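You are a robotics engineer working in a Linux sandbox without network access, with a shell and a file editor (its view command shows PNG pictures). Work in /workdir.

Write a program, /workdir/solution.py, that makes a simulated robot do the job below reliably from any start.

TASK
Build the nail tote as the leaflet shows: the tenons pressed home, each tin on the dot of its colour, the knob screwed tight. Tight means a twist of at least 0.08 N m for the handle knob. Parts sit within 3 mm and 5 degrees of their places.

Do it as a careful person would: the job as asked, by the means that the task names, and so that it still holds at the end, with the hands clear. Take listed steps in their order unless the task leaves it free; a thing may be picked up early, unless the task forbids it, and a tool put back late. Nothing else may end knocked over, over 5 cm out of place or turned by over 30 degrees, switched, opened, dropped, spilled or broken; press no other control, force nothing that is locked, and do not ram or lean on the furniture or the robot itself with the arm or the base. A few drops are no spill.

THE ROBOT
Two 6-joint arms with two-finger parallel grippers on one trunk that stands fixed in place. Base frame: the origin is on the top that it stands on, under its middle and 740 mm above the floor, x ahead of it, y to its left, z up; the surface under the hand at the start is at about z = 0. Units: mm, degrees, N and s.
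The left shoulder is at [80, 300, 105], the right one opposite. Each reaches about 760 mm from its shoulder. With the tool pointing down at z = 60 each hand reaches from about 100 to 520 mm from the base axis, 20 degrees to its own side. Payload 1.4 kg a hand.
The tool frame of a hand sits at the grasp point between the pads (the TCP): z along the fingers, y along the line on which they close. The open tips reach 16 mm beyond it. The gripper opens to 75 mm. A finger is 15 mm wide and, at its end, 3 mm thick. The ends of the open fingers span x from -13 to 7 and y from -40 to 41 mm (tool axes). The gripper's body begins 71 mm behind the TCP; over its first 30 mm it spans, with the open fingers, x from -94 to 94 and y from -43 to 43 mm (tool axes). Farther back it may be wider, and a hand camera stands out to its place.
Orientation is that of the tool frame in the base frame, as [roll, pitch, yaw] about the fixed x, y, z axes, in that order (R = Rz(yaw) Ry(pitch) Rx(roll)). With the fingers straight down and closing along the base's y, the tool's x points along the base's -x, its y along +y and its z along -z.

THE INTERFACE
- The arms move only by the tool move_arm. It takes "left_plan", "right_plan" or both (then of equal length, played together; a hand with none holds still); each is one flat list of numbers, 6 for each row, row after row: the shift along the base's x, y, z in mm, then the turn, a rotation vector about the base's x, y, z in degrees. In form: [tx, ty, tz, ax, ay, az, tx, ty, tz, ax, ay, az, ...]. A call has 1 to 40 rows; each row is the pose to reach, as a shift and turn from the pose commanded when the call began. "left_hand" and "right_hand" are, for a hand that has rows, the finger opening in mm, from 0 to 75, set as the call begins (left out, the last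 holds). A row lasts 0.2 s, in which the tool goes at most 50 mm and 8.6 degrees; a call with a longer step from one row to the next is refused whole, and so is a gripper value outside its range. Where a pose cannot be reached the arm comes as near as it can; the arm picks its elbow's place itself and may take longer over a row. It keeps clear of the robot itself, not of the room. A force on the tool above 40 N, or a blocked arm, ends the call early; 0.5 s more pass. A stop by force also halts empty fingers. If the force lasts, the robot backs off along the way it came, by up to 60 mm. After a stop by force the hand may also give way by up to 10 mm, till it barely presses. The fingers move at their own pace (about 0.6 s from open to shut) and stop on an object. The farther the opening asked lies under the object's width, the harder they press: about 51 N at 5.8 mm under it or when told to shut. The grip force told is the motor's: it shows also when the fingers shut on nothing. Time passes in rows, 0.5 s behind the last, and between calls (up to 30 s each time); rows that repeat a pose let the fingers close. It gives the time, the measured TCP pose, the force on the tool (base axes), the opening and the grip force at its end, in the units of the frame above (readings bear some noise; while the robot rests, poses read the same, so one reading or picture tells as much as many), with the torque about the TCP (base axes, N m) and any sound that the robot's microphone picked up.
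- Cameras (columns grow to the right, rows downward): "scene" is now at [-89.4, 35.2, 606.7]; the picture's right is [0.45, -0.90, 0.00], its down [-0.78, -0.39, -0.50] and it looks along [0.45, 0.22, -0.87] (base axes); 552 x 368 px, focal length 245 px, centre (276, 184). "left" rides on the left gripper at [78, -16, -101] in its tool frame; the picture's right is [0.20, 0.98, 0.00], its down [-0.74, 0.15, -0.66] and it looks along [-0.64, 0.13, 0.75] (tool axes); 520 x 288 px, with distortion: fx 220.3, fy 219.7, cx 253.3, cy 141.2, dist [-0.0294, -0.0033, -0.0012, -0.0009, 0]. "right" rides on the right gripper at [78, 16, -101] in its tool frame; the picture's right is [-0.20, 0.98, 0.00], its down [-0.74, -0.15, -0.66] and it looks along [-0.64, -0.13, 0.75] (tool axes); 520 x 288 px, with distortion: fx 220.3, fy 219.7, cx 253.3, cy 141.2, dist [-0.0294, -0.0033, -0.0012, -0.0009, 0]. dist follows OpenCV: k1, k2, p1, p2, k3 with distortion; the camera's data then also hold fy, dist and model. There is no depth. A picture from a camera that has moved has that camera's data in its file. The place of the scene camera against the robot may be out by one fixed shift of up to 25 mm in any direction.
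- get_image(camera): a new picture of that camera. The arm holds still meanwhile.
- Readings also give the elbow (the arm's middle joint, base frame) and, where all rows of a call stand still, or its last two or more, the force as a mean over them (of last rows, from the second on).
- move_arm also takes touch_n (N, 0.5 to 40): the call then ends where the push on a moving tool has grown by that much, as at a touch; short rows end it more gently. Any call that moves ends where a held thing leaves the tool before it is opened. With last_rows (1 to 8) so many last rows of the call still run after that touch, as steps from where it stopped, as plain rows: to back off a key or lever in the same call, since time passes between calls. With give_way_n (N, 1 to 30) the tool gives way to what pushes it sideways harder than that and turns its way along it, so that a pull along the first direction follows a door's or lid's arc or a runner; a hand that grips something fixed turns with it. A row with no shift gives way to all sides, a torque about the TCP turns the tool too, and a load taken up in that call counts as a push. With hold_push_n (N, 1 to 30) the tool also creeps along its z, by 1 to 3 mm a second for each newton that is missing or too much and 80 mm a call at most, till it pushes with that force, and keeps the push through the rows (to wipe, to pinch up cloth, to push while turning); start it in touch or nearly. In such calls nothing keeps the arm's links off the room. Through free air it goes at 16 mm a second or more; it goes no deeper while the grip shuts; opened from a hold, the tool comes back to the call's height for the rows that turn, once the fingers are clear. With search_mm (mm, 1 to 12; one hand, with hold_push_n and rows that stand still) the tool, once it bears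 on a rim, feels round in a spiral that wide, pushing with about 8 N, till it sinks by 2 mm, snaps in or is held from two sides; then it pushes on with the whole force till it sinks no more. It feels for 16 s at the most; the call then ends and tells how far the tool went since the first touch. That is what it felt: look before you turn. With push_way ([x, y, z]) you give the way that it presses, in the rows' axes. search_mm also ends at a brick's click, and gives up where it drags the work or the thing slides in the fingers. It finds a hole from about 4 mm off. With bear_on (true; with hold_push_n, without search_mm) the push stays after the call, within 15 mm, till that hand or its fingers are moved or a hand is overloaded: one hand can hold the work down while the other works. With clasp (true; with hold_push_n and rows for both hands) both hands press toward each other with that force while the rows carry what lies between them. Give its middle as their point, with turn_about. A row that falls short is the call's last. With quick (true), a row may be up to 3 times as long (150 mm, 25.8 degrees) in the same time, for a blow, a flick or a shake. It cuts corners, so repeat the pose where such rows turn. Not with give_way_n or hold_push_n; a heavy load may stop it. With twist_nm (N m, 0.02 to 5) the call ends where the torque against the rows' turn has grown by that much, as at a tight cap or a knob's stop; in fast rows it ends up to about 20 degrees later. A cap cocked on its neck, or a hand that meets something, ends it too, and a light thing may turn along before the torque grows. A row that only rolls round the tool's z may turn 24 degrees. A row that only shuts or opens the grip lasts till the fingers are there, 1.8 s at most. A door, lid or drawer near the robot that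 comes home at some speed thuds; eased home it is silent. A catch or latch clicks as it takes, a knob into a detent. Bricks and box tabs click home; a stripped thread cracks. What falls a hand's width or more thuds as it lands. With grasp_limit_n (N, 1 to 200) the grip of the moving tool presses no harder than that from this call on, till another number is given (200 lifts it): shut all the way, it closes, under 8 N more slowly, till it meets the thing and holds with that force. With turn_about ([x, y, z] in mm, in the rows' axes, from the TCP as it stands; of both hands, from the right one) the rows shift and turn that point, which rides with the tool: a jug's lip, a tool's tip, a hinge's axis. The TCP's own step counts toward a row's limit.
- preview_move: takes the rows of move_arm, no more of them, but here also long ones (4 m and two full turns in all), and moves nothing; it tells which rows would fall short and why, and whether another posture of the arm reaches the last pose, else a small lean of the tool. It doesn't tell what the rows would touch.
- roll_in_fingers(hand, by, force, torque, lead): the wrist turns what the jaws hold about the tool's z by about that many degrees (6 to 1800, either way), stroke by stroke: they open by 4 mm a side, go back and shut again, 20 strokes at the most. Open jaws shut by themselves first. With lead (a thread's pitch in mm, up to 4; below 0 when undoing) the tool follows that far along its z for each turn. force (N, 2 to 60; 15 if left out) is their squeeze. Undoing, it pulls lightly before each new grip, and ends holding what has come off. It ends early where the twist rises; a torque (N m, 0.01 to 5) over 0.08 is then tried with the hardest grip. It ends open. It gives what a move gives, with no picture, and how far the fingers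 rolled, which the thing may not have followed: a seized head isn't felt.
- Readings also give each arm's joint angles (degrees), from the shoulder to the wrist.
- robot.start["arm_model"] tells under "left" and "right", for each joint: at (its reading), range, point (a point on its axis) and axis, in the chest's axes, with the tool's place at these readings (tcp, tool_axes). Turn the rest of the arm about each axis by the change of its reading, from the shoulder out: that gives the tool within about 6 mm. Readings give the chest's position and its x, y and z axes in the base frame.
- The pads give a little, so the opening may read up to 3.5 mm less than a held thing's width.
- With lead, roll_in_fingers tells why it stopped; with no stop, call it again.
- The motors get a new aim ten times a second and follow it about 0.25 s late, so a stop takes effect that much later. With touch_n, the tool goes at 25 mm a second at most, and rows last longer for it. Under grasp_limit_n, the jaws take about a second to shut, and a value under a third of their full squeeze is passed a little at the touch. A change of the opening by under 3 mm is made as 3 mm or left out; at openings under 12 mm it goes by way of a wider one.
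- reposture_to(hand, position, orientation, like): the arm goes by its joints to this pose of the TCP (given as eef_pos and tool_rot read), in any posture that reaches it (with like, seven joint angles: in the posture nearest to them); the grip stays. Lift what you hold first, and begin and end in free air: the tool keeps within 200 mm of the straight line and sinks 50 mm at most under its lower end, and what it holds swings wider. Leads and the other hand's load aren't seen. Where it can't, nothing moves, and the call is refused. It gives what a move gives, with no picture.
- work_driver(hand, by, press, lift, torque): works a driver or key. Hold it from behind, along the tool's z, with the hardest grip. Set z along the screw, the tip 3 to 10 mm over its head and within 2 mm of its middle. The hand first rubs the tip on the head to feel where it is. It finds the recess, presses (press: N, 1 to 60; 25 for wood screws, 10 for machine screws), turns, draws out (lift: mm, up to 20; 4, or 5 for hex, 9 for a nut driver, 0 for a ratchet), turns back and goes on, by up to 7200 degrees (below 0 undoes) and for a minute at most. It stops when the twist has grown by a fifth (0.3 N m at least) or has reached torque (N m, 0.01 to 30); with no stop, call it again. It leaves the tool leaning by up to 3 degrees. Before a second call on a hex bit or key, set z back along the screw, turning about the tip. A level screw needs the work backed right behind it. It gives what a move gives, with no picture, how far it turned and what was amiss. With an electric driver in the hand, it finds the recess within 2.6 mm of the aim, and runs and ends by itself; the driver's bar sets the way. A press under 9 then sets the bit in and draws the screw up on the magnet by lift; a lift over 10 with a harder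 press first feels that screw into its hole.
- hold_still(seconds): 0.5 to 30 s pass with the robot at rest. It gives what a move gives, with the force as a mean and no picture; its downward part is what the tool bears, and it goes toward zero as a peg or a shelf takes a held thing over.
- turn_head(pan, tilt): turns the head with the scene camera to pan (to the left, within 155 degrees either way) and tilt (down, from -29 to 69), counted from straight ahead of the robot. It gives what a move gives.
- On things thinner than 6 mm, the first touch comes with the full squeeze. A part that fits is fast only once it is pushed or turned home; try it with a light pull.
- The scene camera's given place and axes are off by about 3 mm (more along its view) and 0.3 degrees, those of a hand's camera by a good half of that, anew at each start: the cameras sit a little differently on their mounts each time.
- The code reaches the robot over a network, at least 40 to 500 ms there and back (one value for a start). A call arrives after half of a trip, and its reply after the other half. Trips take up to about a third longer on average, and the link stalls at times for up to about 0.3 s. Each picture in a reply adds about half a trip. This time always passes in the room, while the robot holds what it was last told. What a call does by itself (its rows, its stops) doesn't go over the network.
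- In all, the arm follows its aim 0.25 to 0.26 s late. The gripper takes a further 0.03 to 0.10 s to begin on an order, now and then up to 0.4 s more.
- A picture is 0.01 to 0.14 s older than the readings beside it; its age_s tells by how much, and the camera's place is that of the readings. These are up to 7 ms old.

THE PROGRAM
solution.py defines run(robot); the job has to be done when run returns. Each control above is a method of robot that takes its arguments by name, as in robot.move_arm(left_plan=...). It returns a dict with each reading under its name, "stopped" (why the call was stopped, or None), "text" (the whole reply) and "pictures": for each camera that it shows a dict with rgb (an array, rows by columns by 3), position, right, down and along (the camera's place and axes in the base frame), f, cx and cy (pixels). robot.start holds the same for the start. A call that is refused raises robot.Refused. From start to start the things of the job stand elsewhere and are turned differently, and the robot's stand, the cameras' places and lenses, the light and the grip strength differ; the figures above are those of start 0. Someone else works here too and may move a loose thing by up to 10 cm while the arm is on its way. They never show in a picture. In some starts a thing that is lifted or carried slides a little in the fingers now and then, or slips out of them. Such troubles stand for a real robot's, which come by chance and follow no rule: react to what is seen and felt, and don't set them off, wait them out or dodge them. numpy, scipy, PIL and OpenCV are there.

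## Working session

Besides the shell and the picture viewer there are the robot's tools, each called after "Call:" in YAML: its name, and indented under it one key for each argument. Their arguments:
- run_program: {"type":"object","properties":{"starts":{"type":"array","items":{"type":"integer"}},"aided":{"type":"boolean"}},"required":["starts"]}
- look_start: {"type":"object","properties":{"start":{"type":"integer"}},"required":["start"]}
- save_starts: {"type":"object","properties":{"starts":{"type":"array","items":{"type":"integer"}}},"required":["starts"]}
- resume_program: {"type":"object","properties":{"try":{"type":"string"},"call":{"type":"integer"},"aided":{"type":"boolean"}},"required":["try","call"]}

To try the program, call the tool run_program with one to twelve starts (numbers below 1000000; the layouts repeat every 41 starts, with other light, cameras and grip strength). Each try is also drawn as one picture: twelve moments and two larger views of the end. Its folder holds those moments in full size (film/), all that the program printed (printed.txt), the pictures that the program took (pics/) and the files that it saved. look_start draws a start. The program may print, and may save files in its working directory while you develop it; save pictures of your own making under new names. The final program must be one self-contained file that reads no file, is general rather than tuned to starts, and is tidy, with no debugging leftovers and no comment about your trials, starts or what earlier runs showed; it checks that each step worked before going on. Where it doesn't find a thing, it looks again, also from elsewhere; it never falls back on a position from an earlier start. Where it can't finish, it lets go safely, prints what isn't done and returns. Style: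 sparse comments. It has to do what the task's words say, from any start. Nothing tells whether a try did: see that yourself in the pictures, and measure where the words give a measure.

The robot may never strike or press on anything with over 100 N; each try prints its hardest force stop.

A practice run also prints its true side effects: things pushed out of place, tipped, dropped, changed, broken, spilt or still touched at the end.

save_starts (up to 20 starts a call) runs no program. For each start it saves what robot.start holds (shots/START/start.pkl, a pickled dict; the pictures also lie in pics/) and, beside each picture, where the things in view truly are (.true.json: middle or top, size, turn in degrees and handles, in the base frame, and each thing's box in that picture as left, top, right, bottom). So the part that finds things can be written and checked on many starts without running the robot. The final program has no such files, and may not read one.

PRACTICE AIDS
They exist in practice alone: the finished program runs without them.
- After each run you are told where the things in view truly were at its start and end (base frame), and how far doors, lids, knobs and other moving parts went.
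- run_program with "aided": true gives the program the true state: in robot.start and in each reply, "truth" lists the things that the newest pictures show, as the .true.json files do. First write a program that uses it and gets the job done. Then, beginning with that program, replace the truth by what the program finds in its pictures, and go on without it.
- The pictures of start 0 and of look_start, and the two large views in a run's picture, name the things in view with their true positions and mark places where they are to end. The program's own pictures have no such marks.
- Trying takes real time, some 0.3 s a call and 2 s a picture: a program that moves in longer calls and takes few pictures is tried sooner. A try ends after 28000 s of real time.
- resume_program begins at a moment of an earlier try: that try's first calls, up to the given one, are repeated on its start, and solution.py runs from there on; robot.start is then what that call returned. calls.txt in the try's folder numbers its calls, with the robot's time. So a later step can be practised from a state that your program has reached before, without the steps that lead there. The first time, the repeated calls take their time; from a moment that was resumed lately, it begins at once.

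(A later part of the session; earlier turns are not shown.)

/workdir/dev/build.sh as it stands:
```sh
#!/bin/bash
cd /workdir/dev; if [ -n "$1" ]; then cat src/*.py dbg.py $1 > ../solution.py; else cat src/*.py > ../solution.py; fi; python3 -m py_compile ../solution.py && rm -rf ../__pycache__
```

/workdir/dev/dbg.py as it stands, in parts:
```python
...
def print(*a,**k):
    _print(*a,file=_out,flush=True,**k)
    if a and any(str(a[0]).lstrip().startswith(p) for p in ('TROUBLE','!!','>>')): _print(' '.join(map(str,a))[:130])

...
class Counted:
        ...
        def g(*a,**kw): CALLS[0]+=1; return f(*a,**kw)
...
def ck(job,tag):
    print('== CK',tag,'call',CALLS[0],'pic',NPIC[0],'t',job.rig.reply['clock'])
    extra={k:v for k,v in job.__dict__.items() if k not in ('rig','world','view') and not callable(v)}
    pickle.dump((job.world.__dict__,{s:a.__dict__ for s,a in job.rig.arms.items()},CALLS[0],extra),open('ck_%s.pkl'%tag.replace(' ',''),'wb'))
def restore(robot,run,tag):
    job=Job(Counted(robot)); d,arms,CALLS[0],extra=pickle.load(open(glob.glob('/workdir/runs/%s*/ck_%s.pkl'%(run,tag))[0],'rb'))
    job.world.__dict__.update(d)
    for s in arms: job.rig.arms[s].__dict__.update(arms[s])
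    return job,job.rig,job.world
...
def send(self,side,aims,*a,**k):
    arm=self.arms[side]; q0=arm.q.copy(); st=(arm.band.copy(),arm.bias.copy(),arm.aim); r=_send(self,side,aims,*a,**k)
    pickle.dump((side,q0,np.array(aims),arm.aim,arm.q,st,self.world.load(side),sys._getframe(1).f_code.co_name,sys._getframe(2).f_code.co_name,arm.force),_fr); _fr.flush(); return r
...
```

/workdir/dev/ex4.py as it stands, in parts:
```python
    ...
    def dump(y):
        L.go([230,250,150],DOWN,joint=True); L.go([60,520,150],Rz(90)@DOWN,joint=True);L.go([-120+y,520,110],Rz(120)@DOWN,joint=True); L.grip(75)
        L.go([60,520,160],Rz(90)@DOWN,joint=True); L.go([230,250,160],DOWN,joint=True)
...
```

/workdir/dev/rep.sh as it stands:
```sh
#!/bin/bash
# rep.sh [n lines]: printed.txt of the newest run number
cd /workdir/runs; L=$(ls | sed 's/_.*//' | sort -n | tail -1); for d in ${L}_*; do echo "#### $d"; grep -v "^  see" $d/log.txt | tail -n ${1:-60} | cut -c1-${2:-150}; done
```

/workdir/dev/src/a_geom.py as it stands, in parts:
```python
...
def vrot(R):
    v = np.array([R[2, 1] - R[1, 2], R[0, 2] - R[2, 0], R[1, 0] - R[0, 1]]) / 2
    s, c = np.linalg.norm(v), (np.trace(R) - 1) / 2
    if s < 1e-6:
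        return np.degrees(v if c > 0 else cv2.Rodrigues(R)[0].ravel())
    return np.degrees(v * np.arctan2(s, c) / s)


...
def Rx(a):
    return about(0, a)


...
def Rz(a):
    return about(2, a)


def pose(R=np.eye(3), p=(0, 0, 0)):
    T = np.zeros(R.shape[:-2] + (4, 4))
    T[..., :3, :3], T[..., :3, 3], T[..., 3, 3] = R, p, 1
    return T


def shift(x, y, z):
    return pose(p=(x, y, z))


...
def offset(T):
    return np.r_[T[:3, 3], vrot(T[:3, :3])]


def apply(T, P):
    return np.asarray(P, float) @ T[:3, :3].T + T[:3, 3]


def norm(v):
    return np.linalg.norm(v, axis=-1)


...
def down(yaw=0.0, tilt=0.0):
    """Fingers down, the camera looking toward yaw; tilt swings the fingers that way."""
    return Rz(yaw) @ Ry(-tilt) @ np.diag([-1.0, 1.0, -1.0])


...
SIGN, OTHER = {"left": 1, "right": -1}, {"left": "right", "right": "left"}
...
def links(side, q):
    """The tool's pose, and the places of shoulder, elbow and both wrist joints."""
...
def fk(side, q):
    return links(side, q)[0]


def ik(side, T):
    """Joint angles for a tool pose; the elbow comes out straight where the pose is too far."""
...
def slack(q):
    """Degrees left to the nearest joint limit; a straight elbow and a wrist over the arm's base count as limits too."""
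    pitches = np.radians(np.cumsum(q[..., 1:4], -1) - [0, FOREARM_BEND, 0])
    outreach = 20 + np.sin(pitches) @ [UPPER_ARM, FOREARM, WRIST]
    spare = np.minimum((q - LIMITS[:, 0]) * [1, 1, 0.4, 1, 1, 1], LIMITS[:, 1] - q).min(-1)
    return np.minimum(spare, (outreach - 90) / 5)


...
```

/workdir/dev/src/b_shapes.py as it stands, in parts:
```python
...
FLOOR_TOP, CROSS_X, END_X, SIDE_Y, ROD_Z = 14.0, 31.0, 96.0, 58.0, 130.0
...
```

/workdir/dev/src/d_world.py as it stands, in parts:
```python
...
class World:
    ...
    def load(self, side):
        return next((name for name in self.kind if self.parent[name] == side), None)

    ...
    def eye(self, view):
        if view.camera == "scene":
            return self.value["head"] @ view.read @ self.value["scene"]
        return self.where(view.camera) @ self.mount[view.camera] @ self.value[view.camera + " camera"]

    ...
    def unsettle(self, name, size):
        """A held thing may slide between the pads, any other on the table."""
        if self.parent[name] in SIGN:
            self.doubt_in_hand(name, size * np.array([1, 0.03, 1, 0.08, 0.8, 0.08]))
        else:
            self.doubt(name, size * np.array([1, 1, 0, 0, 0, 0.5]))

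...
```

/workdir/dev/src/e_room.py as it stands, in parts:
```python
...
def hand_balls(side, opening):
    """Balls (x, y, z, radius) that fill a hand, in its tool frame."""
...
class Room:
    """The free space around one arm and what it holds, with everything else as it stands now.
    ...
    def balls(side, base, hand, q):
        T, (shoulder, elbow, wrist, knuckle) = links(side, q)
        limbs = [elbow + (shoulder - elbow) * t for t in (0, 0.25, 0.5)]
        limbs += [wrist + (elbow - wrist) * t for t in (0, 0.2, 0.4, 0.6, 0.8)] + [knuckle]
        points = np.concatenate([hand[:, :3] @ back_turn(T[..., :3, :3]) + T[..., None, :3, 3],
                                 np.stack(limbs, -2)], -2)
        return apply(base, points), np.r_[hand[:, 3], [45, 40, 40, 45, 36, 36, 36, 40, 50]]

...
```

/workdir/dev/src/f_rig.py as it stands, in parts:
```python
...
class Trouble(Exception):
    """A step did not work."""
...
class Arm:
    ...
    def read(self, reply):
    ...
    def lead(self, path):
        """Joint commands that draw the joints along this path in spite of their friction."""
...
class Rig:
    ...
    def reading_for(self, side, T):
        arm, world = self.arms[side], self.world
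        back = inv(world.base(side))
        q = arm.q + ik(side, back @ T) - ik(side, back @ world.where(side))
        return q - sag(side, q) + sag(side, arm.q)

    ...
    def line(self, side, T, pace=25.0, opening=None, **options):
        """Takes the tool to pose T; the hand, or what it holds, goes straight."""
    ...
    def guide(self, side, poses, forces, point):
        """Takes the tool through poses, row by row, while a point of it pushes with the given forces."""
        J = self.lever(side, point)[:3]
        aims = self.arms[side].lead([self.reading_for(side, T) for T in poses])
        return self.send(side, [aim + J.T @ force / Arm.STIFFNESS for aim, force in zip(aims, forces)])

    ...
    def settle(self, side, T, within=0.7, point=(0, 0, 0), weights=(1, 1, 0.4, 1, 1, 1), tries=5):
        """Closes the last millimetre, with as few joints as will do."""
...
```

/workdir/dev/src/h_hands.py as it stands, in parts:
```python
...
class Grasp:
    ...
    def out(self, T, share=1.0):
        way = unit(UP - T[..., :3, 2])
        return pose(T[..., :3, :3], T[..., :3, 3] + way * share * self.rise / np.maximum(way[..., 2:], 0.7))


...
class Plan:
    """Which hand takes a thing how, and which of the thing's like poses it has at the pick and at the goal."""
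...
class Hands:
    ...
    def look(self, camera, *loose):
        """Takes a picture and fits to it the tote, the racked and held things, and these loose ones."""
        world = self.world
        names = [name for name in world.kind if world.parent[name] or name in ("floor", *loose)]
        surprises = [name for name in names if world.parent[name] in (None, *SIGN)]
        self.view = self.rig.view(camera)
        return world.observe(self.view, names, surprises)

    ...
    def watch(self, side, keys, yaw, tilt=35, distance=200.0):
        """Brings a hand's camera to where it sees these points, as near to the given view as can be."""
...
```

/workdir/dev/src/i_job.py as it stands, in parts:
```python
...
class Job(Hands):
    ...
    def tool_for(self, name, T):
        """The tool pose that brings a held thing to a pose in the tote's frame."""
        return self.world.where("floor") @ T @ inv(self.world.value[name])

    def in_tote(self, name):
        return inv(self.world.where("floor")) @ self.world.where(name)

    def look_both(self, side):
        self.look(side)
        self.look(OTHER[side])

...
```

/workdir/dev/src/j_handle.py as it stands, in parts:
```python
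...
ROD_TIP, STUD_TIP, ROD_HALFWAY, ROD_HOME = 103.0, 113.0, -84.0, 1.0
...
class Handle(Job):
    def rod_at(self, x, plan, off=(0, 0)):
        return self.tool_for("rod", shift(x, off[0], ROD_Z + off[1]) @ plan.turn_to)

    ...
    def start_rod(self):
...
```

Call:
resume_program:
  try: "024_start9"
  call: 577

```text
start 9: the program ran to its end; ended at 904 s after 55 calls; force stops 0; side effects: nt rod is still touched; picture: runs/029_start9/film.png
truly, at the start (base frame, mm): tote floor middle [255.0, 212.0, 7.0], turned 176.0 degrees; long divider middle [435.0, 140.0, 24.0], turned -90.0 degrees; tote side middle [475.0, 140.0, 24.0], turned -90.0 degrees; tote side middle [515.0, 140.0, 24.0], turned -90.0 degrees; red nail tin middle [322.0, 13.0, 29.0], turned -73.0 degrees; yellow nail tin middle [212.0, 55.0, 29.0], turned -165.0 degrees; blue nail tin middle [121.0, 58.0, 29.0], turned -111.0 degrees; white nail tin middle [490.0, -157.0, 29.0], turned 117.0 degrees; black nail tin middle [374.0, -199.0, 29.0], turned -70.0 degrees; orange nail tin middle [363.0, -95.0, 29.0], turned -61.0 degrees; handle rod middle [459.0, 390.0, 22.0], turned 0.0 degrees; cross divider middle [310.0, 347.0, 30.0], turned -90.0 degrees; cross divider middle [310.0, 389.0, 30.0], turned -90.0 degrees; tote end middle [310.0, 431.0, 87.0], turned -90.0 degrees; tote end middle [310.0, 473.0, 87.0], turned -90.0 degrees; handle knob middle [412.0, 13.0, 11.0], turned 34.0 degrees
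truly, at the end (base frame, mm): tote floor middle [258.0, 92.0, 7.0], turned -88.0 degrees; long divider middle [258.0, 92.0, 34.0], turned -88.0 degrees; tote side middle [316.0, 94.0, 34.0], turned -88.0 degrees; tote side middle [200.0, 90.0, 34.0], turned -88.0 degrees; red nail tin middle [226.0, 152.0, 43.0], turned 19.0 degrees; yellow nail tin middle [228.0, 92.0, 43.0], turned -101.0 degrees; blue nail tin middle [232.0, 30.0, 43.0], turned -94.0 degrees; white nail tin middle [285.0, 154.0, 43.0], turned 148.0 degrees; black nail tin middle [286.0, 90.0, 43.0], turned -38.0 degrees; orange nail tin middle [290.0, 30.0, 43.0], turned -28.0 degrees; handle rod middle [259.0, 109.0, 143.0], turned 13.0 degrees; cross divider middle [257.0, 123.0, 28.0], turned -88.0 degrees; cross divider middle [259.0, 61.0, 28.0], turned -88.0 degrees; tote end middle [261.0, -4.0, 85.0], turned -88.0 degrees; tote end middle [254.0, 188.0, 85.0], turned -88.0 degrees; gauge fence middle [325.0, -400.0, 28.0], turned -115.0 degrees
CRASH Trouble('end') [('run', 1728), ('run', 1800), ('finish_rod', 1668), ('thread', 1798)]
```

```bash
cd /workdir/dev; ./rep.sh 40 170 | head -14
```

```text
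#### 029_start9
  plan 11.657220551239988 [ 28.5   0.    6.    0.  180.    0. ] [ 0.  0.  0. 36.  0.  0.] [ 0.  0.  0. 36.  0.  0.]
  pick rod left [  7.9   2.9 -20.9] [0.7 0.7 0.4] [0.7 0.7 0.4]
  grip left 0 14.6 56.4
== CK hover call 599 pic 8 t 855.5
(1, 0) [-4.  -0.3  0.4] [-2.7 -0.3 -0.3] [-2.3  2.8 -0.7] [-1.9  3.9 -0.2]
(-1, 0) [-2.7  1.9 -0.5] [-2.8 -0.2  0.2] [-2.9 -3.1  0.9] [-3.3 -4.7  0.8]
(0, 1) [-2.5 -2.5  0.7] [-4.  -0.7  2.4] [-3.9 -1.   3.5] [-3.6 -3.1  4.7]
(0, -1) [-4.  -3.1 -0. ] [-3.9 -1.6 -1.1] [-4.5  1.  -2.9] [-4.9  2.3 -3.2]
(1, 0) [-4.9  2.3 -1.4] [-2.8  2.3 -0.9] [-2.8  3.4 -0.7] [-2.8  3.7 -0.9]
(-1, 0) [-4.9  2.1 -2.5] [-4.4 -1.1 -0.2] [-4.6 -3.5  0.6] [-5.1 -4.4  0. ]
(0, 1) [-5.5 -1.   1.3] [-3.7 -0.5  5.5] [-3.1 -1.6  5.4] [-2.9 -3.8  4.3]
(0, -1) [-3.4 -1.  -1.6] [-4.   0.4 -3.8] [-4.2  0.8 -3.6] [-4.3  1.7 -2.8]
Traceback (most recent call last):
```

```bash
cd /workdir/dev; cat > ex16.py <<'E'
@guarded
def run(robot):
    global Job
    Job=Handle
    job,rig,w=restore(robot,'029_start9','hover'); side='left'; face=90
    plan=Plan(0,'left',None,None,pose(Rx(36)))
    at=lambda d,o: job.rod_at(face-ROD_TIP+d,plan,o)
    where=lambda: apply(job.in_tote("rod"), [ROD_TIP, 0, 0]) - [face, 0, ROD_Z]
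    tip = apply(w.value["rod"], [ROD_TIP, 0, 0]); rs=np.random.default_rng(1)
    for par in ((8,5,0),(8,9,0),(5,5,0),(8,0,12),(8,4,8)):
        D,R,roll=par; out=[]
        for k in range(6):
            off=np.array([-.4,.8])+1.3*Rz(60*k)[0,:2]
            rig.line(side,at(-3,off),6); rig.settle(side,at(-3,off),0.9,tip,(1,.25,1,.4,.4,.4),2); a=where()
            rig.line(side,at(D,off),4); log=[where()]
            n=30; t=(np.arange(n)+1)/n; ang=np.radians(36*np.arange(n))
            P=[job.tool_for('rod',shift(face-ROD_TIP+D,off[0]+R*s*np.cos(g),ROD_Z+off[1]+R*s*np.sin(g))@pose(Rx(roll*np.sin(g)))@plan.turn_to) for s,g in zip(t,ang)]
            for i in range(0,n,10):
                rig.send(side,rig.arms[side].lead([rig.reading_for(side,T) for T in P[i:i+10]])); log.append(where())
            rig.line(side,at(9,off),4); b=where()
            print(par,'HIT' if b[0]>4.5 else 'no ',a,b,np.array(log)[:,0])
            rig.line(side,at(-3,b[1:]),5)
        job.look(side); print(offset(w.where('floor')))
E
./build.sh ex16.py
```

```text
(no output)
```

Call:
resume_program:
  try: "029_start9"
  call: 599

```text
start 9: the program ran to its end; ended at 1311 s after 268 calls; force stops 0; side effects: nt rod is still touched; picture: runs/030_start9/film.png
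truly, at the start (base frame, mm): tote floor middle [255.0, 212.0, 7.0], turned 176.0 degrees; long divider middle [435.0, 140.0, 24.0], turned -90.0 degrees; tote side middle [475.0, 140.0, 24.0], turned -90.0 degrees; tote side middle [515.0, 140.0, 24.0], turned -90.0 degrees; red nail tin middle [322.0, 13.0, 29.0], turned -73.0 degrees; yellow nail tin middle [212.0, 55.0, 29.0], turned -165.0 degrees; blue nail tin middle [121.0, 58.0, 29.0], turned -111.0 degrees; white nail tin middle [490.0, -157.0, 29.0], turned 117.0 degrees; black nail tin middle [374.0, -199.0, 29.0], turned -70.0 degrees; orange nail tin middle [363.0, -95.0, 29.0], turned -61.0 degrees; handle rod middle [459.0, 390.0, 22.0], turned 0.0 degrees; cross divider middle [310.0, 347.0, 30.0], turned -90.0 degrees; cross divider middle [310.0, 389.0, 30.0], turned -90.0 degrees; tote end middle [310.0, 431.0, 87.0], turned -90.0 degrees; tote end middle [310.0, 473.0, 87.0], turned -90.0 degrees; handle knob middle [412.0, 13.0, 11.0], turned 34.0 degrees
truly, at the end (base frame, mm): tote floor middle [257.0, 87.0, 7.0], turned -89.0 degrees; long divider middle [256.0, 87.0, 34.0], turned -89.0 degrees; tote side middle [315.0, 88.0, 34.0], turned -89.0 degrees; tote side middle [199.0, 86.0, 34.0], turned -89.0 degrees; red nail tin middle [226.0, 148.0, 43.0], turned 18.0 degrees; yellow nail tin middle [226.0, 88.0, 43.0], turned -102.0 degrees; blue nail tin middle [229.0, 25.0, 43.0], turned -95.0 degrees; white nail tin middle [284.0, 149.0, 43.0], turned 147.0 degrees; black nail tin middle [284.0, 84.0, 43.0], turned -39.0 degrees; orange nail tin middle [287.0, 25.0, 43.0], turned -29.0 degrees; handle rod middle [256.0, 103.0, 145.0], turned -11.0 degrees; cross divider middle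 [256.0, 118.0, 28.0], turned -89.0 degrees; cross divider middle [257.0, 56.0, 28.0], turned -89.0 degrees; tote end middle [259.0, -9.0, 85.0], turned -89.0 degrees; tote end middle [255.0, 183.0, 85.0], turned -89.0 degrees; gauge fence middle [325.0, -400.0, 28.0], turned -115.0 degrees
```

```bash
cd /workdir/dev; ./rep.sh 40 170 
```

```text
#### 030_start9
(8, 5, 0) HIT [-5.1  0.4  0.2] [ 8.9 -0.3 -0.1] [ 6.3 10.5  8.9  8.4]
(8, 5, 0) no  [-2.9  0.7 -0.5] [ 4.1  0.2 -0.8] [0.6 0.9 0.5 4.4]
(8, 5, 0) HIT [-3.   0.6 -0.2] [ 7.9 -0.4  0.7] [0.9 6.9 7.3 7.2]
(8, 5, 0) HIT [-2.8 -0.9  1.6] [ 7.5 -1.4  1.7] [2.7 7.5 6.4 6.6]
(8, 5, 0) HIT [-4.4 -1.3  1.2] [ 9.4 -0.9  1.2] [2.6 8.6 7.1 6.9]
(8, 5, 0) HIT [ 1.7 -2.8  2.8] [ 9.1 -0.8  1.2] [7.1 9.7 8.4 8.1]
[246.6  80.5  13.9  -0.    0.1 -88.4]
(8, 9, 0) HIT [-5.  -0.1 -0.8] [ 9.2 -1.2 -0. ] [0.7 3.3 5.4 5.7]
(8, 9, 0) HIT [-2.5 -0.1 -0.9] [ 5.4 -2.9 -0.5] [0.9 1.1 1.6 4.8]
(8, 9, 0) HIT [-3.8 -2.1  0.1] [ 6.8 -3.3 -0.2] [2.5 4.2 5.4 6.1]
(8, 9, 0) HIT [-4.1 -2.5  1.5] [ 8.3 -2.7  0.1] [3.6 9.3 7.8 7.4]
(8, 9, 0) HIT [-1.  -2.2  0.2] [ 8.  -3.8 -0. ] [1.9 3.2 4.9 6. ]
(8, 9, 0) no  [-3.8 -1.8 -1.2] [ 3.5 -2.6 -2. ] [1.8 2.4 2.2 3.2]
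[246.3  80.4  13.9  -0.    0.1 -88.4]
(5, 5, 0) no  [-4.9  1.6 -0. ] [ 0.8  0.2 -4.7] [-0.4  0.1  0.6  0.3]
(5, 5, 0) no  [-0.1  0.8  0.9] [ 1.6  0.9 -4.3] [0.7 1.7 1.1 1.4]
(5, 5, 0) no  [ 0.7 -0.5  1.1] [ 1.5  0.8 -3.5] [2.  2.1 1.7 1.7]
(5, 5, 0) no  [-1.3  0.1  2.9] [ 1.9  0.9 -3.2] [1.9 2.3 1.9 2.2]
(5, 5, 0) no  [0.3 0.5 2.2] [ 3.3 -2.2 -1.7] [2.  1.7 2.4 2.6]
(5, 5, 0) HIT [-2.4 -1.8  1.5] [ 5.7 -2.7  0. ] [3.3 3.  3.3 4.8]
[246.2  80.3  13.9  -0.    0.1 -88.5]
(8, 0, 12) HIT [-0.7  0.9  0.5] [10.7 -2.5 -0.3] [1.6 4.9 8.1 8.7]
(8, 0, 12) HIT [-3.1  0.  -0.6] [ 8.9 -2.  -1. ] [2.8 2.1 4.  7.7]
(8, 0, 12) HIT [-1.7 -0.9  0.4] [11.2 -2.2 -0.1] [3.5 8.  8.8 9.5]
(8, 0, 12) HIT [-1.5 -0.8  1.9] [10.8 -2.   0.1] [ 3.9  9.  10.1  9.8]
(8, 0, 12) HIT [-1.  -1.3  1.7] [10.4 -1.5  0.2] [4.4 9.2 8.9 8.9]
(8, 0, 12) HIT [-1.2 -0.2 -0.5] [ 8.2 -1.3  0.1] [2.9 5.1 6.  7.7]
[246.1  80.1  13.9  -0.    0.1 -88.5]
(8, 4, 8) HIT [-3.1  0.3  1.5] [10.1 -1.5  0.6] [1.5 5.  8.1 9.9]
(8, 4, 8) HIT [-3.  -0.5 -0.3] [ 9.3 -1.5  0.6] [3.6 3.3 4.4 8.9]
(8, 4, 8) HIT [-3.  -0.7  0.5] [11.5 -1.8  0.4] [ 4.6  8.7  9.3 10.7]
(8, 4, 8) HIT [-3.2 -0.1  1.7] [ 9.8 -1.5  0.2] [4.1 9.2 9.1 9.9]
(8, 4, 8) HIT [-1.1 -0.1  2.3] [ 9.4 -1.5  0.8] [ 4.1  8.2  8.7 10. ]
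(8, 4, 8) HIT [-0.8 -0.4  2.6] [ 9.  -1.   1.6] [4.4 7.9 8.  9.1]
[246.1  80.   13.9  -0.    0.1 -88.5]
```

```bash
cd /workdir/dev
cat > ex16.py <<'E'
@guarded
def run(robot):
    global Job
    Job=Handle
    job,rig,w=restore(robot,'019_start9','rod'); side='left'
    def thread(plan,face,stop):
        at=lambda d,o: job.rod_at(face-ROD_TIP+d,plan,o)
        where=lambda: apply(job.in_tote("rod"), [ROD_TIP, 0, 0]) - [face, 0, ROD_Z]
        job.watch(OTHER[side], apply(w.where("floor"), [[face - k, 0, ROD_Z] for k in (15, 30, 60)]),30 * SIGN[side], 40, 170)
        for d in (-25,-14,-4):
            rig.line(side,at(d,(0,0)),6); job.look_both(side)
        ck(job,'hover'); print(offset(plan.turn_to))
        tip = apply(w.value["rod"], [ROD_TIP, 0, 0]); axis=w.where('floor')[:3,0]
        for par in ((8,0,4,8),(1,2.5,4,8),(1,2.5,0,12),(1,2.5,7,8)):
            D,F,R,roll=par
            for k in range(6):
                off=1.3*Rz(60*k)[0,:2]
                rig.line(side,at(-4,off),6); rig.settle(side,at(-4,off),0.9,tip,(1,.25,1,.4,.4,.4),2); a=where()
                rig.guide(side,[at(-4+(D+4)*t,off) for t in (.25,.5,.75,1)],[F*t*axis for t in (0,0,.5,1)],tip); log=[where()]
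                n=30; t=(np.arange(n)+1)/n; ang=np.radians(36*np.arange(n))
                P=[job.tool_for('rod',shift(face-ROD_TIP+D,off[0]+R*s*np.cos(g),ROD_Z+off[1]+R*s*np.sin(g))@pose(Rx(roll*np.sin(g)))@plan.turn_to) for s,g in zip(t,ang)]
                for i in range(0,n,10):
                    rig.guide(side,P[i:i+10],[F*axis]*10,tip); log.append(where())
                    if log[-1][0]>5.5: break
                rig.line(side,at(10,off),4); b=where()
                print(par,'HIT' if b[0]>6.5 else 'no ',a,b,*log)
                rig.line(side,at(-4,b[1:]/2),5)
            w.unsettle('floor',2); job.look_both(side); print(offset(w.where('floor')))
        raise Trouble('end')
    job.thread_rod=thread; job.start_rod()
E
./build.sh ex16.py
```

```text
(no output)
```

Call:
resume_program:
  try: "019_start9"
  call: 527

```text
start 9: the program ran to its end; ended at 1102 s after 207 calls; force stops 0; side effects: nt rod is still touched; picture: runs/031_start9/film.png
truly, at the start (base frame, mm): tote floor middle [255.0, 212.0, 7.0], turned 176.0 degrees; long divider middle [435.0, 140.0, 24.0], turned -90.0 degrees; tote side middle [475.0, 140.0, 24.0], turned -90.0 degrees; tote side middle [515.0, 140.0, 24.0], turned -90.0 degrees; red nail tin middle [322.0, 13.0, 29.0], turned -73.0 degrees; yellow nail tin middle [212.0, 55.0, 29.0], turned -165.0 degrees; blue nail tin middle [121.0, 58.0, 29.0], turned -111.0 degrees; white nail tin middle [490.0, -157.0, 29.0], turned 117.0 degrees; black nail tin middle [374.0, -199.0, 29.0], turned -70.0 degrees; orange nail tin middle [363.0, -95.0, 29.0], turned -61.0 degrees; handle rod middle [459.0, 390.0, 22.0], turned 0.0 degrees; cross divider middle [310.0, 347.0, 30.0], turned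 -90.0 degrees; cross divider middle [310.0, 389.0, 30.0], turned -90.0 degrees; tote end middle [310.0, 431.0, 87.0], turned -90.0 degrees; tote end middle [310.0, 473.0, 87.0], turned -90.0 degrees; handle knob middle [412.0, 13.0, 11.0], turned 34.0 degrees
truly, at the end (base frame, mm): tote floor middle [258.0, 91.0, 7.0], turned -88.0 degrees; long divider middle [258.0, 91.0, 34.0], turned -88.0 degrees; tote side middle [317.0, 93.0, 34.0], turned -88.0 degrees; tote side middle [201.0, 90.0, 34.0], turned -88.0 degrees; red nail tin middle [227.0, 152.0, 43.0], turned 19.0 degrees; yellow nail tin middle [228.0, 92.0, 43.0], turned -102.0 degrees; blue nail tin middle [232.0, 29.0, 43.0], turned -94.0 degrees; white nail tin middle [286.0, 153.0, 43.0], turned 148.0 degrees; black nail tin middle [286.0, 89.0, 43.0], turned -39.0 degrees; orange nail tin middle [290.0, 29.0, 43.0], turned -29.0 degrees; handle rod middle [252.0, 301.0, 144.0], turned 35.0 degrees; cross divider middle [257.0, 122.0, 28.0], turned -88.0 degrees; cross divider middle [259.0, 60.0, 28.0], turned -88.0 degrees; tote end middle [261.0, -5.0, 85.0], turned -88.0 degrees; tote end middle [256.0, 187.0, 85.0], turned -88.0 degrees; handle knob middle [412.0, 13.0, 11.0], turned 34.0 degrees
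  !! preview right hand would fall short: row 24, 25 (row 24: the arm would meet the other arm; short by 13.0 mm and 1.0 degrees; 
CRASH Trouble('end') [('run', 1728), ('run', 1789), ('start_rod', 1658), ('thread', 1788)]
```

```bash
cd /workdir/dev; ./rep.sh 50 170 | head -36
```

```text
#### 031_start9
  plan 10.946379771823947 [-34.5  -0.    6.  180.   -0.    0. ] [ 0.  0.  0. 12.  0.  0.] [ 0.  0.  0. 12.  0.  0.]
  pick rod left [  2.1  -0.9 -20.1] [ 0.2 -1.8 -4. ] [1.3 1.3 3.2]
  grip left 0 14.8 56.4
  !! preview right hand would fall short: row 24, 25 (row 24: the arm would meet the other arm; short by 13.0 mm and 1.0 degrees; no clear posture reaches the last pose f
== CK hover call 548 pic 8 t 787.8
[ 0.  0.  0. 12.  0.  0.]
(8, 0, 4, 8) no  [-3.5  2.7  0.8] [ 5.6  1.8 -5.3] [ 0.4  1.6 -3.7] [ 6.3  1.7 -5.7]
(8, 0, 4, 8) no  [-4.6  0.3 -1.2] [ 6.2  2.  -5.2] [ 3.3  1.6 -5.4] [ 5.9  0.9 -5.4]
(8, 0, 4, 8) HIT [-3.6  1.3 -0.2] [ 6.7  0.8 -3.7] [ 3.4  0.6 -5. ] [ 6.9 -0.1 -4.2]
(8, 0, 4, 8) HIT [-4.9 -1.3 -0.7] [ 7.3  0.6 -2.4] [ 3.5  0.2 -3.5] [ 5.9  0.3 -3. ]
(8, 0, 4, 8) HIT [-3.7 -1.3  0.7] [ 8.5  0.2 -0. ] [ 1.3 -0.5 -0.9] [ 6.9 -0.1 -0. ]
(8, 0, 4, 8) HIT [-5.2  1.1  0.8] [ 9.1 -0.1  0.8] [6.1 0.3 0.4] [ 9.5 -0.1  0.4]
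[246.9  80.5  13.9  -0.    0.1 -88.7]
(1, 2.5, 4, 8) HIT [-4.1  1.8 -0.6] [10.8 -0.2  3.2] [ 2.2 -0.5  1.1] [ 8.6 -0.7  4.5]
(1, 2.5, 4, 8) no  [-4.1  0.5 -0.5] [ 0.1  2.3 -4.9] [-0.3  0.2 -1. ] [ 0.9  1.8 -1.2] [ 1.   2.3 -1.9] [ 0.9  2.  -2.8]
(1, 2.5, 4, 8) HIT [-3.6 -0.2 -2.3] [ 9.8  0.1 -0.8] [-0.1 -1.4 -1.2] [ 0.6 -0.6 -2.4] [ 1.2 -0.9 -2.6] [ 6.3  0.6 -1.2]
(1, 2.5, 4, 8) HIT [-3.4 -1.9 -0.3] [10.1 -1.   2.3] [ 0.1 -1.2 -1.1] [ 5.2  0.3 -0.5] [ 8.  -0.8  4.4]
(1, 2.5, 4, 8) HIT [-2.7  0.2  0.9] [10.6 -0.3  2.8] [ 0.7 -0.8  1.1] [ 8.8 -0.7  4. ]
(1, 2.5, 4, 8) no  [-5.   0.2  1.7] [ 0.4  2.5 -4.3] [ 0.1  0.  -0.1] [0.8 1.5 0. ] [1.3 1.6 0.1] [ 1.6  2.  -1.7]
[246.9  80.5  13.9  -0.    0.1 -88.7]
(1, 2.5, 0, 12) HIT [-4.9  2.4  1.1] [12.4 -0.7  2.2] [ 3.  -0.2  0.9] [ 7.8 -0.4  3.1]
(1, 2.5, 0, 12) no  [-4.1  1.7 -0.9] [ 0.6  2.7 -6.9] [ 0.1  0.4 -1.6] [ 1.2  1.8 -2. ] [ 1.3  1.7 -1.4] [ 1.   2.  -1.3]
(1, 2.5, 0, 12) HIT [-4.9  0.3 -0.1] [11.5 -1.5  1.6] [ 0.1 -3.3 -2.7] [ 2.8 -0.7 -3.4] [ 2.6 -1.  -1.3] [ 5.2 -0.2  3. ]
(1, 2.5, 0, 12) HIT [-2.8 -1.3  0.8] [ 9.3 -0.  -0. ] [ 0.5 -3.8 -0.2] [ 2.6 -0.7 -1.4] [ 2.4 -0.8 -0.2] [ 3.2 -0.7  0.2]
(1, 2.5, 0, 12) no  [-3.9 -1.3  0.9] [ 0.4 -1.8 -6.1] [ 0.1 -0.9  1.8] [ 1.  -2.9  0.4] [ 1.2 -3.9 -0. ] [ 0.2 -4.4 -0.3]
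(1, 2.5, 0, 12) no  [-4.3 -0.   0.8] [ 0.7 -0.9 -6.4] [ 0.6 -0.9  0.7] [ 0.7 -3.3 -1.5] [ 0.3 -3.2 -1.1] [ 0.2 -2.9 -0.9]
[246.9  80.5  13.9  -0.    0.1 -88.7]
(1, 2.5, 7, 8) HIT [-4.3  1.7  0.4] [10.  -0.8 -0.2] [ 2.1 -3.4 -1.9] [ 2.1 -2.6 -2.4] [ 6.  -0.5 -0.2]
(1, 2.5, 7, 8) HIT [-3.3  1.4 -1.1] [11.8 -1.3  0.2] [ 3.1 -1.5 -1.3] [ 8.1 -1.   0.4]
(1, 2.5, 7, 8) no  [-3.5 -0.1  0.1] [ 2.  -2.1 -5.4] [ 1.9 -3.4 -0.3] [ 3.4 -2.7 -1.8] [ 3.1 -2.6 -2.3] [ 2.8 -2.9 -4. ]
(1, 2.5, 7, 8) HIT [-3.  -0.5  0.6] [ 8.3 -1.3 -2.3] [ 1.8 -3.4  0. ] [ 2.2 -2.6 -1. ] [ 2.5 -3.2 -2.8] [ 5.9 -1.4 -2.5]
(1, 2.5, 7, 8) HIT [-4.6 -1.2  1.7] [ 7.8 -1.2  0. ] [ 2.5 -2.4  1.4] [ 3.3 -2.3  0.3] [ 7.2 -1.1 -0.8]
(1, 2.5, 7, 8) HIT [-4.5  2.   1.2] [11.5 -2.   3.7] [ 2.5 -0.9  0.7] [ 4.9 -1.1  0.2] [11.1 -1.9  5.8]
[246.9  80.5  13.9  -0.    0.1 -88.7]
Traceback (most recent call last):
```

```bash
cd /workdir/dev
cat > ex17.py <<'E'
@guarded
def run(robot):
    job,rig,w=restore(robot,'019_start9','rod'); rs=np.random.default_rng(0); out=[]
    while len(out)<900:
        Ts={}
        for s in SIGN:
            R=down(rs.uniform(-180,180),rs.uniform(-10,90))@Rz(rs.normal()*25)
            Ts[s]=pose(R,[rs.uniform(150,380),rs.uniform(-80,160)+SIGN[s]*50,rs.uniform(60,280)])
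        q={s:ik(s,Ts[s]) for s in SIGN}
        if min(slack(v) for v in q.values())<4: continue
        (a,ra),(b,rb)=(Room.balls(s,np.eye(4),hand_balls(s,75),q[s]) for s in SIGN)
        gap=(norm(a[:,None]-b)-ra[:,None]-rb).min()
        if not -5<gap<90: continue
        call={}
        for s in SIGN:
            st=rig.arms[s].command; q0=ik(s,st)
            call[s+'_plan']=[float(v) for t in (.25,.5,.75,1) for T in [fk(s,q0+(q[s]-q0)*t)] for v in np.r_[T[:3,3]-st[:3,3],vrot(T[:3,:3]@st[:3,:3].T)]]
        try: r=robot.preview_move(**call)['text']
        except robot.Refused as e: r='REF '+str(e)
        out.append((q,gap,r))
    pickle.dump(out,open('prev.pkl','wb'))
    for o in out[:12]: print(o[1],o[2][:300])
E
./build.sh ex17.py
```

```text
(no output)
```

Call:
resume_program:
  try: "019_start9"
  call: 527

```text
start 9: the program ran to its end; ended at 823 s after 900 calls; force stops 0; side effects: none; picture: runs/032_start9/film.png
truly, at the start (base frame, mm): tote floor middle [255.0, 212.0, 7.0], turned 176.0 degrees; long divider middle [435.0, 140.0, 24.0], turned -90.0 degrees; tote side middle [475.0, 140.0, 24.0], turned -90.0 degrees; tote side middle [515.0, 140.0, 24.0], turned -90.0 degrees; red nail tin middle [322.0, 13.0, 29.0], turned -73.0 degrees; yellow nail tin middle [212.0, 55.0, 29.0], turned -165.0 degrees; blue nail tin middle [121.0, 58.0, 29.0], turned -111.0 degrees; white nail tin middle [490.0, -157.0, 29.0], turned 117.0 degrees; black nail tin middle [374.0, -199.0, 29.0], turned -70.0 degrees; orange nail tin middle [363.0, -95.0, 29.0], turned -61.0 degrees; handle rod middle [459.0, 390.0, 22.0], turned 0.0 degrees; cross divider middle [310.0, 347.0, 30.0], turned -90.0 degrees; cross divider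 middle [310.0, 389.0, 30.0], turned -90.0 degrees; tote end middle [310.0, 431.0, 87.0], turned -90.0 degrees; tote end middle [310.0, 473.0, 87.0], turned -90.0 degrees; handle knob middle [412.0, 13.0, 11.0], turned 34.0 degrees
truly, at the end (base frame, mm): tote floor middle [258.0, 92.0, 7.0], turned -88.0 degrees; long divider middle [258.0, 92.0, 34.0], turned -88.0 degrees; tote side middle [316.0, 93.0, 34.0], turned -88.0 degrees; tote side middle [201.0, 90.0, 34.0], turned -88.0 degrees; red nail tin middle [227.0, 152.0, 43.0], turned 19.0 degrees; yellow nail tin middle [228.0, 92.0, 43.0], turned -102.0 degrees; blue nail tin middle [232.0, 30.0, 43.0], turned -94.0 degrees; white nail tin middle [286.0, 154.0, 43.0], turned 148.0 degrees; black nail tin middle [286.0, 89.0, 43.0], turned -39.0 degrees; orange nail tin middle [290.0, 30.0, 43.0], turned -29.0 degrees; handle rod middle [459.0, 390.0, 22.0], turned 0.0 degrees; cross divider middle [257.0, 123.0, 28.0], turned -88.0 degrees; cross divider middle [259.0, 61.0, 28.0], turned -88.0 degrees; tote end middle [261.0, -4.0, 85.0], turned -88.0 degrees; tote end middle [256.0, 188.0, 85.0], turned -88.0 degrees; handle knob middle [412.0, 13.0, 11.0], turned 34.0 degrees
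```

```bash
cd /workdir/dev; ./rep.sh 50 260 | head -30
```

```text
#### 032_start9
28.936197655273954 left hand would fall short: row 4 (row 4: joint 6 at its end (1 is at the shoulder); short by 63.0 mm and 124.0 degrees; another posture of the arm reaches the last pose)
-3.9818728801190026 every row is in reach
38.0649902264779 every row is in reach
42.85150445035393 left hand would fall short: row 4 (row 4: joint 6 at its end (1 is at the shoulder); short by 55.0 mm and 137.0 degrees; another posture of the arm reaches the last pose)
right hand would fall short: row 4 (row 4: joint 4, 6 at its end (1 is at the shoulder); short by 87.0 mm and 166.0 degrees; anot
28.01378333462648 left hand would fall short: row 4 (row 4: the arm would meet the other arm; short by 14.0 mm and 7.0 degrees; another posture of the arm reaches the last pose)
right hand would fall short: row 4 (row 4: the arm would meet the other arm; short by 20.0 mm and 4.0 degrees; another posture of the arm re
11.375280369059205 every row is in reach
18.816006011689282 every row is in reach
14.869805081154613 every row is in reach
6.229400317942893 every row is in reach
50.047870127609 every row is in reach
83.59074436124972 every row is in reach
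83.73447212954511 every row is in reach
```

```bash
cd /workdir/dev; cat > k10.py <<'E'
from lib import *
from scipy.optimize import minimize
D=pickle.load(open('/workdir/runs/032_start9/prev.pkl','rb'))
D=[d for d in D if 'every row' in d[2] or ('row 4: the arm would meet the other arm' in d[2] and 'row 3' not in d[2] and 'at its end' not in d[2])]
y=np.array(['other arm' in d[2] for d in D]); g=np.array([d[1] for d in D]); print(len(D),y.sum())
for lo in range(-5,90,10): i=(g>=lo)&(g<lo+10); print(lo,i.sum(),y[i].mean().round(2))
Q={s:np.array([d[0][s] for d in D]) for s in SIGN}; L={s:links(s,Q[s]) for s in SIGN}
def model(p):
    out=[]
    for s in SIGN:
        T,(sh,el,wr,kn)=L[s]; hb=p[:-3].reshape(-1,4)*[1,SIGN[s],1,1]
        P=[np.einsum('nij,kj->nki',T[:,:3,:3],hb[:,:3])+T[:,None,:3,3]]; r=[hb[:,3]]
        P.append(np.stack([wr+(el-wr)*t for t in np.linspace(0,1,8)]+[kn,(kn+wr)/2]+[el+(sh-el)*t for t in (.2,.4,.6)],1)); r.append([p[-3]]*8+[p[-2]]*2+[p[-1]]*3)
        out.append((np.concatenate(P,1),np.concatenate(r)))
    (a,ra),(b,rb)=out
    return (norm(a[:,:,None]-b[:,None])-ra[:,None]-rb).min((1,2))
def loss(p):
    m=model(p); return np.logaddexp(0,np.where(y,m,-m)/2).sum()+1e-3*np.sum((p-p0)**2)
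p0=np.array([0,0,-10,30, -44,0,-80,60, -44,0,-130,45, 60,-16,-105,35, -10,0,-80,50, 45,50,45.])
print(loss(p0)); r=minimize(loss,p0,method='Powell',options=dict(maxiter=12,xtol=.1)); p=r.x; m=model(p)
print(r.fun,p[:-3].reshape(-1,4),p[-3:]); print(np.sort(m[y])[-8:],np.sort(m[~y])[:8])
E
python3 k10.py
```

```text
753 75
-5 87 0.32
5 104 0.23
15 64 0.19
25 95 0.08
35 77 0.01
45 87 0.01
55 74 0.01
65 73 0.0
75 71 0.0
85 21 0.0
812.7375686908799
312.908906229725 [[  64.89   11.68  -31.56   30.16]
 [ -33.07  -10.1   -76.55   54.46]
 [ -75.19   -1.36 -168.29   56.65]
 [  17.48    2.49  -99.57   37.57]
 [   3.71   15.31  -84.51   47.15]] [58.02 67.71 45.  ]
[17.29 17.93 21.79 25.79 26.26 30.44 30.74 62.4 ] [-39.95 -20.54 -19.03 -17.57 -15.58 -13.92 -12.46 -12.34]
```

```bash
cd /workdir/dev; cat > k11.py <<'E'
exec(open('k10.py').read().split('def model')[0].replace("for lo in range(-5,90,10)","for lo in ()"))
for k in np.argsort(-g):
    if y[k] and g[k]>17:
        (a,ra),(b,rb)=(Room.balls(s,np.eye(4),hand_balls(s,75),Q[s][k]) for s in SIGN)
        d=norm(a[:,None]-b)-ra[:,None]-rb; i,j=np.unravel_index(d.argmin(),d.shape); n=len(a)-9
        nm=lambda i,s:('limb%d'%(i-n) if i>=n else str(hand_balls(s,75)[i,:3].round()))
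        import re
        print(round(g[k]),nm(i,'left'),nm(j,'right'),re.findall(r'short by ([\d.]+)',D[k][2]), L['left'][1][3][k].round(),L['right'][1][3][k].round())
E
python3 k11.py
```

```text
753 75
64 limb8 limb7 ['5.0'] [134.   1. 283.] [357.  42. 310.]
46 limb8 [  80.   16. -104.] ['6.0'] [193. 151. 240.] [360.  27. 313.]
37 limb8 [-86.  44. -71.] ['13.0', '22.0'] [189.  63. 308.] [321. -78. 350.]
33 limb8 [-7. 39. 14.] ['10.0'] [189.  32. 271.] [ 316. -139.  402.]
30 limb8 [ -5.  49. -53.] ['19.0', '11.0'] [217.  67. 234.] [341.  33. 366.]
29 [  5. -39.  14.] limb8 ['20.0', '17.0'] [319. 225. 345.] [253.  20. 201.]
28 [-16. -40.   2.] [-86. -22. -71.] ['14.0', '20.0'] [163. 239. 306.] [189.  56. 235.]
27 [  80.  -16. -104.] [-86.   0. -93.] ['77.0', '197.0'] [275. 163. 335.] [ 97. 140. 181.]
26 limb3 limb5 ['140.0'] [159. -37. 276.] [280.   6. 404.]
25 limb8 [-52.  47. -39.] ['5.0'] [147.  97. 227.] [ 96. -99. 301.]
25 [-52. -47. -39.] [-86.  22. -93.] ['7.0'] [215.  58. 371.] [ 162. -122.  302.]
25 limb4 limb3 ['25.0'] [346. -63. 237.] [226. -90. 271.]
23 [  5. -39.  14.] limb8 ['17.0', '11.0'] [129. 197. 288.] [194. -43. 213.]
23 limb8 [-86.  44. -71.] ['26.0', '11.0'] [177.  47. 271.] [ 228. -101.  372.]
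22 [-26. -49. -53.] limb8 ['17.0', '10.0'] [231.  63. 339.] [214. -45. 217.]
20 [-29.  42. -15.] [-86. -44. -71.] ['12.0'] [286.  92. 297.] [170. -78. 294.]
20 [  5. -39.  14.] [-86.  44. -93.] ['12.0'] [132.  76. 369.] [193.  31. 168.]
20 [-67. -49. -53.] limb8 ['18.0', '19.0'] [300. 152. 338.] [242. -23. 260.]
19 [ 5. 39. 14.] [  80.   16. -104.] ['62.0', '113.0'] [317. 214. 277.] [145.  46. 244.]
19 [-86. -44. -93.] limb3 ['9.0', '28.0'] [238.  70. 328.] [316. -15. 242.]
18 limb8 [-19.  47. -39.] ['9.0'] [239.  88. 257.] [167. -85. 306.]
18 [  80.  -16. -104.] limb8 ['11.0'] [192.  54. 298.] [174. -28. 146.]
```

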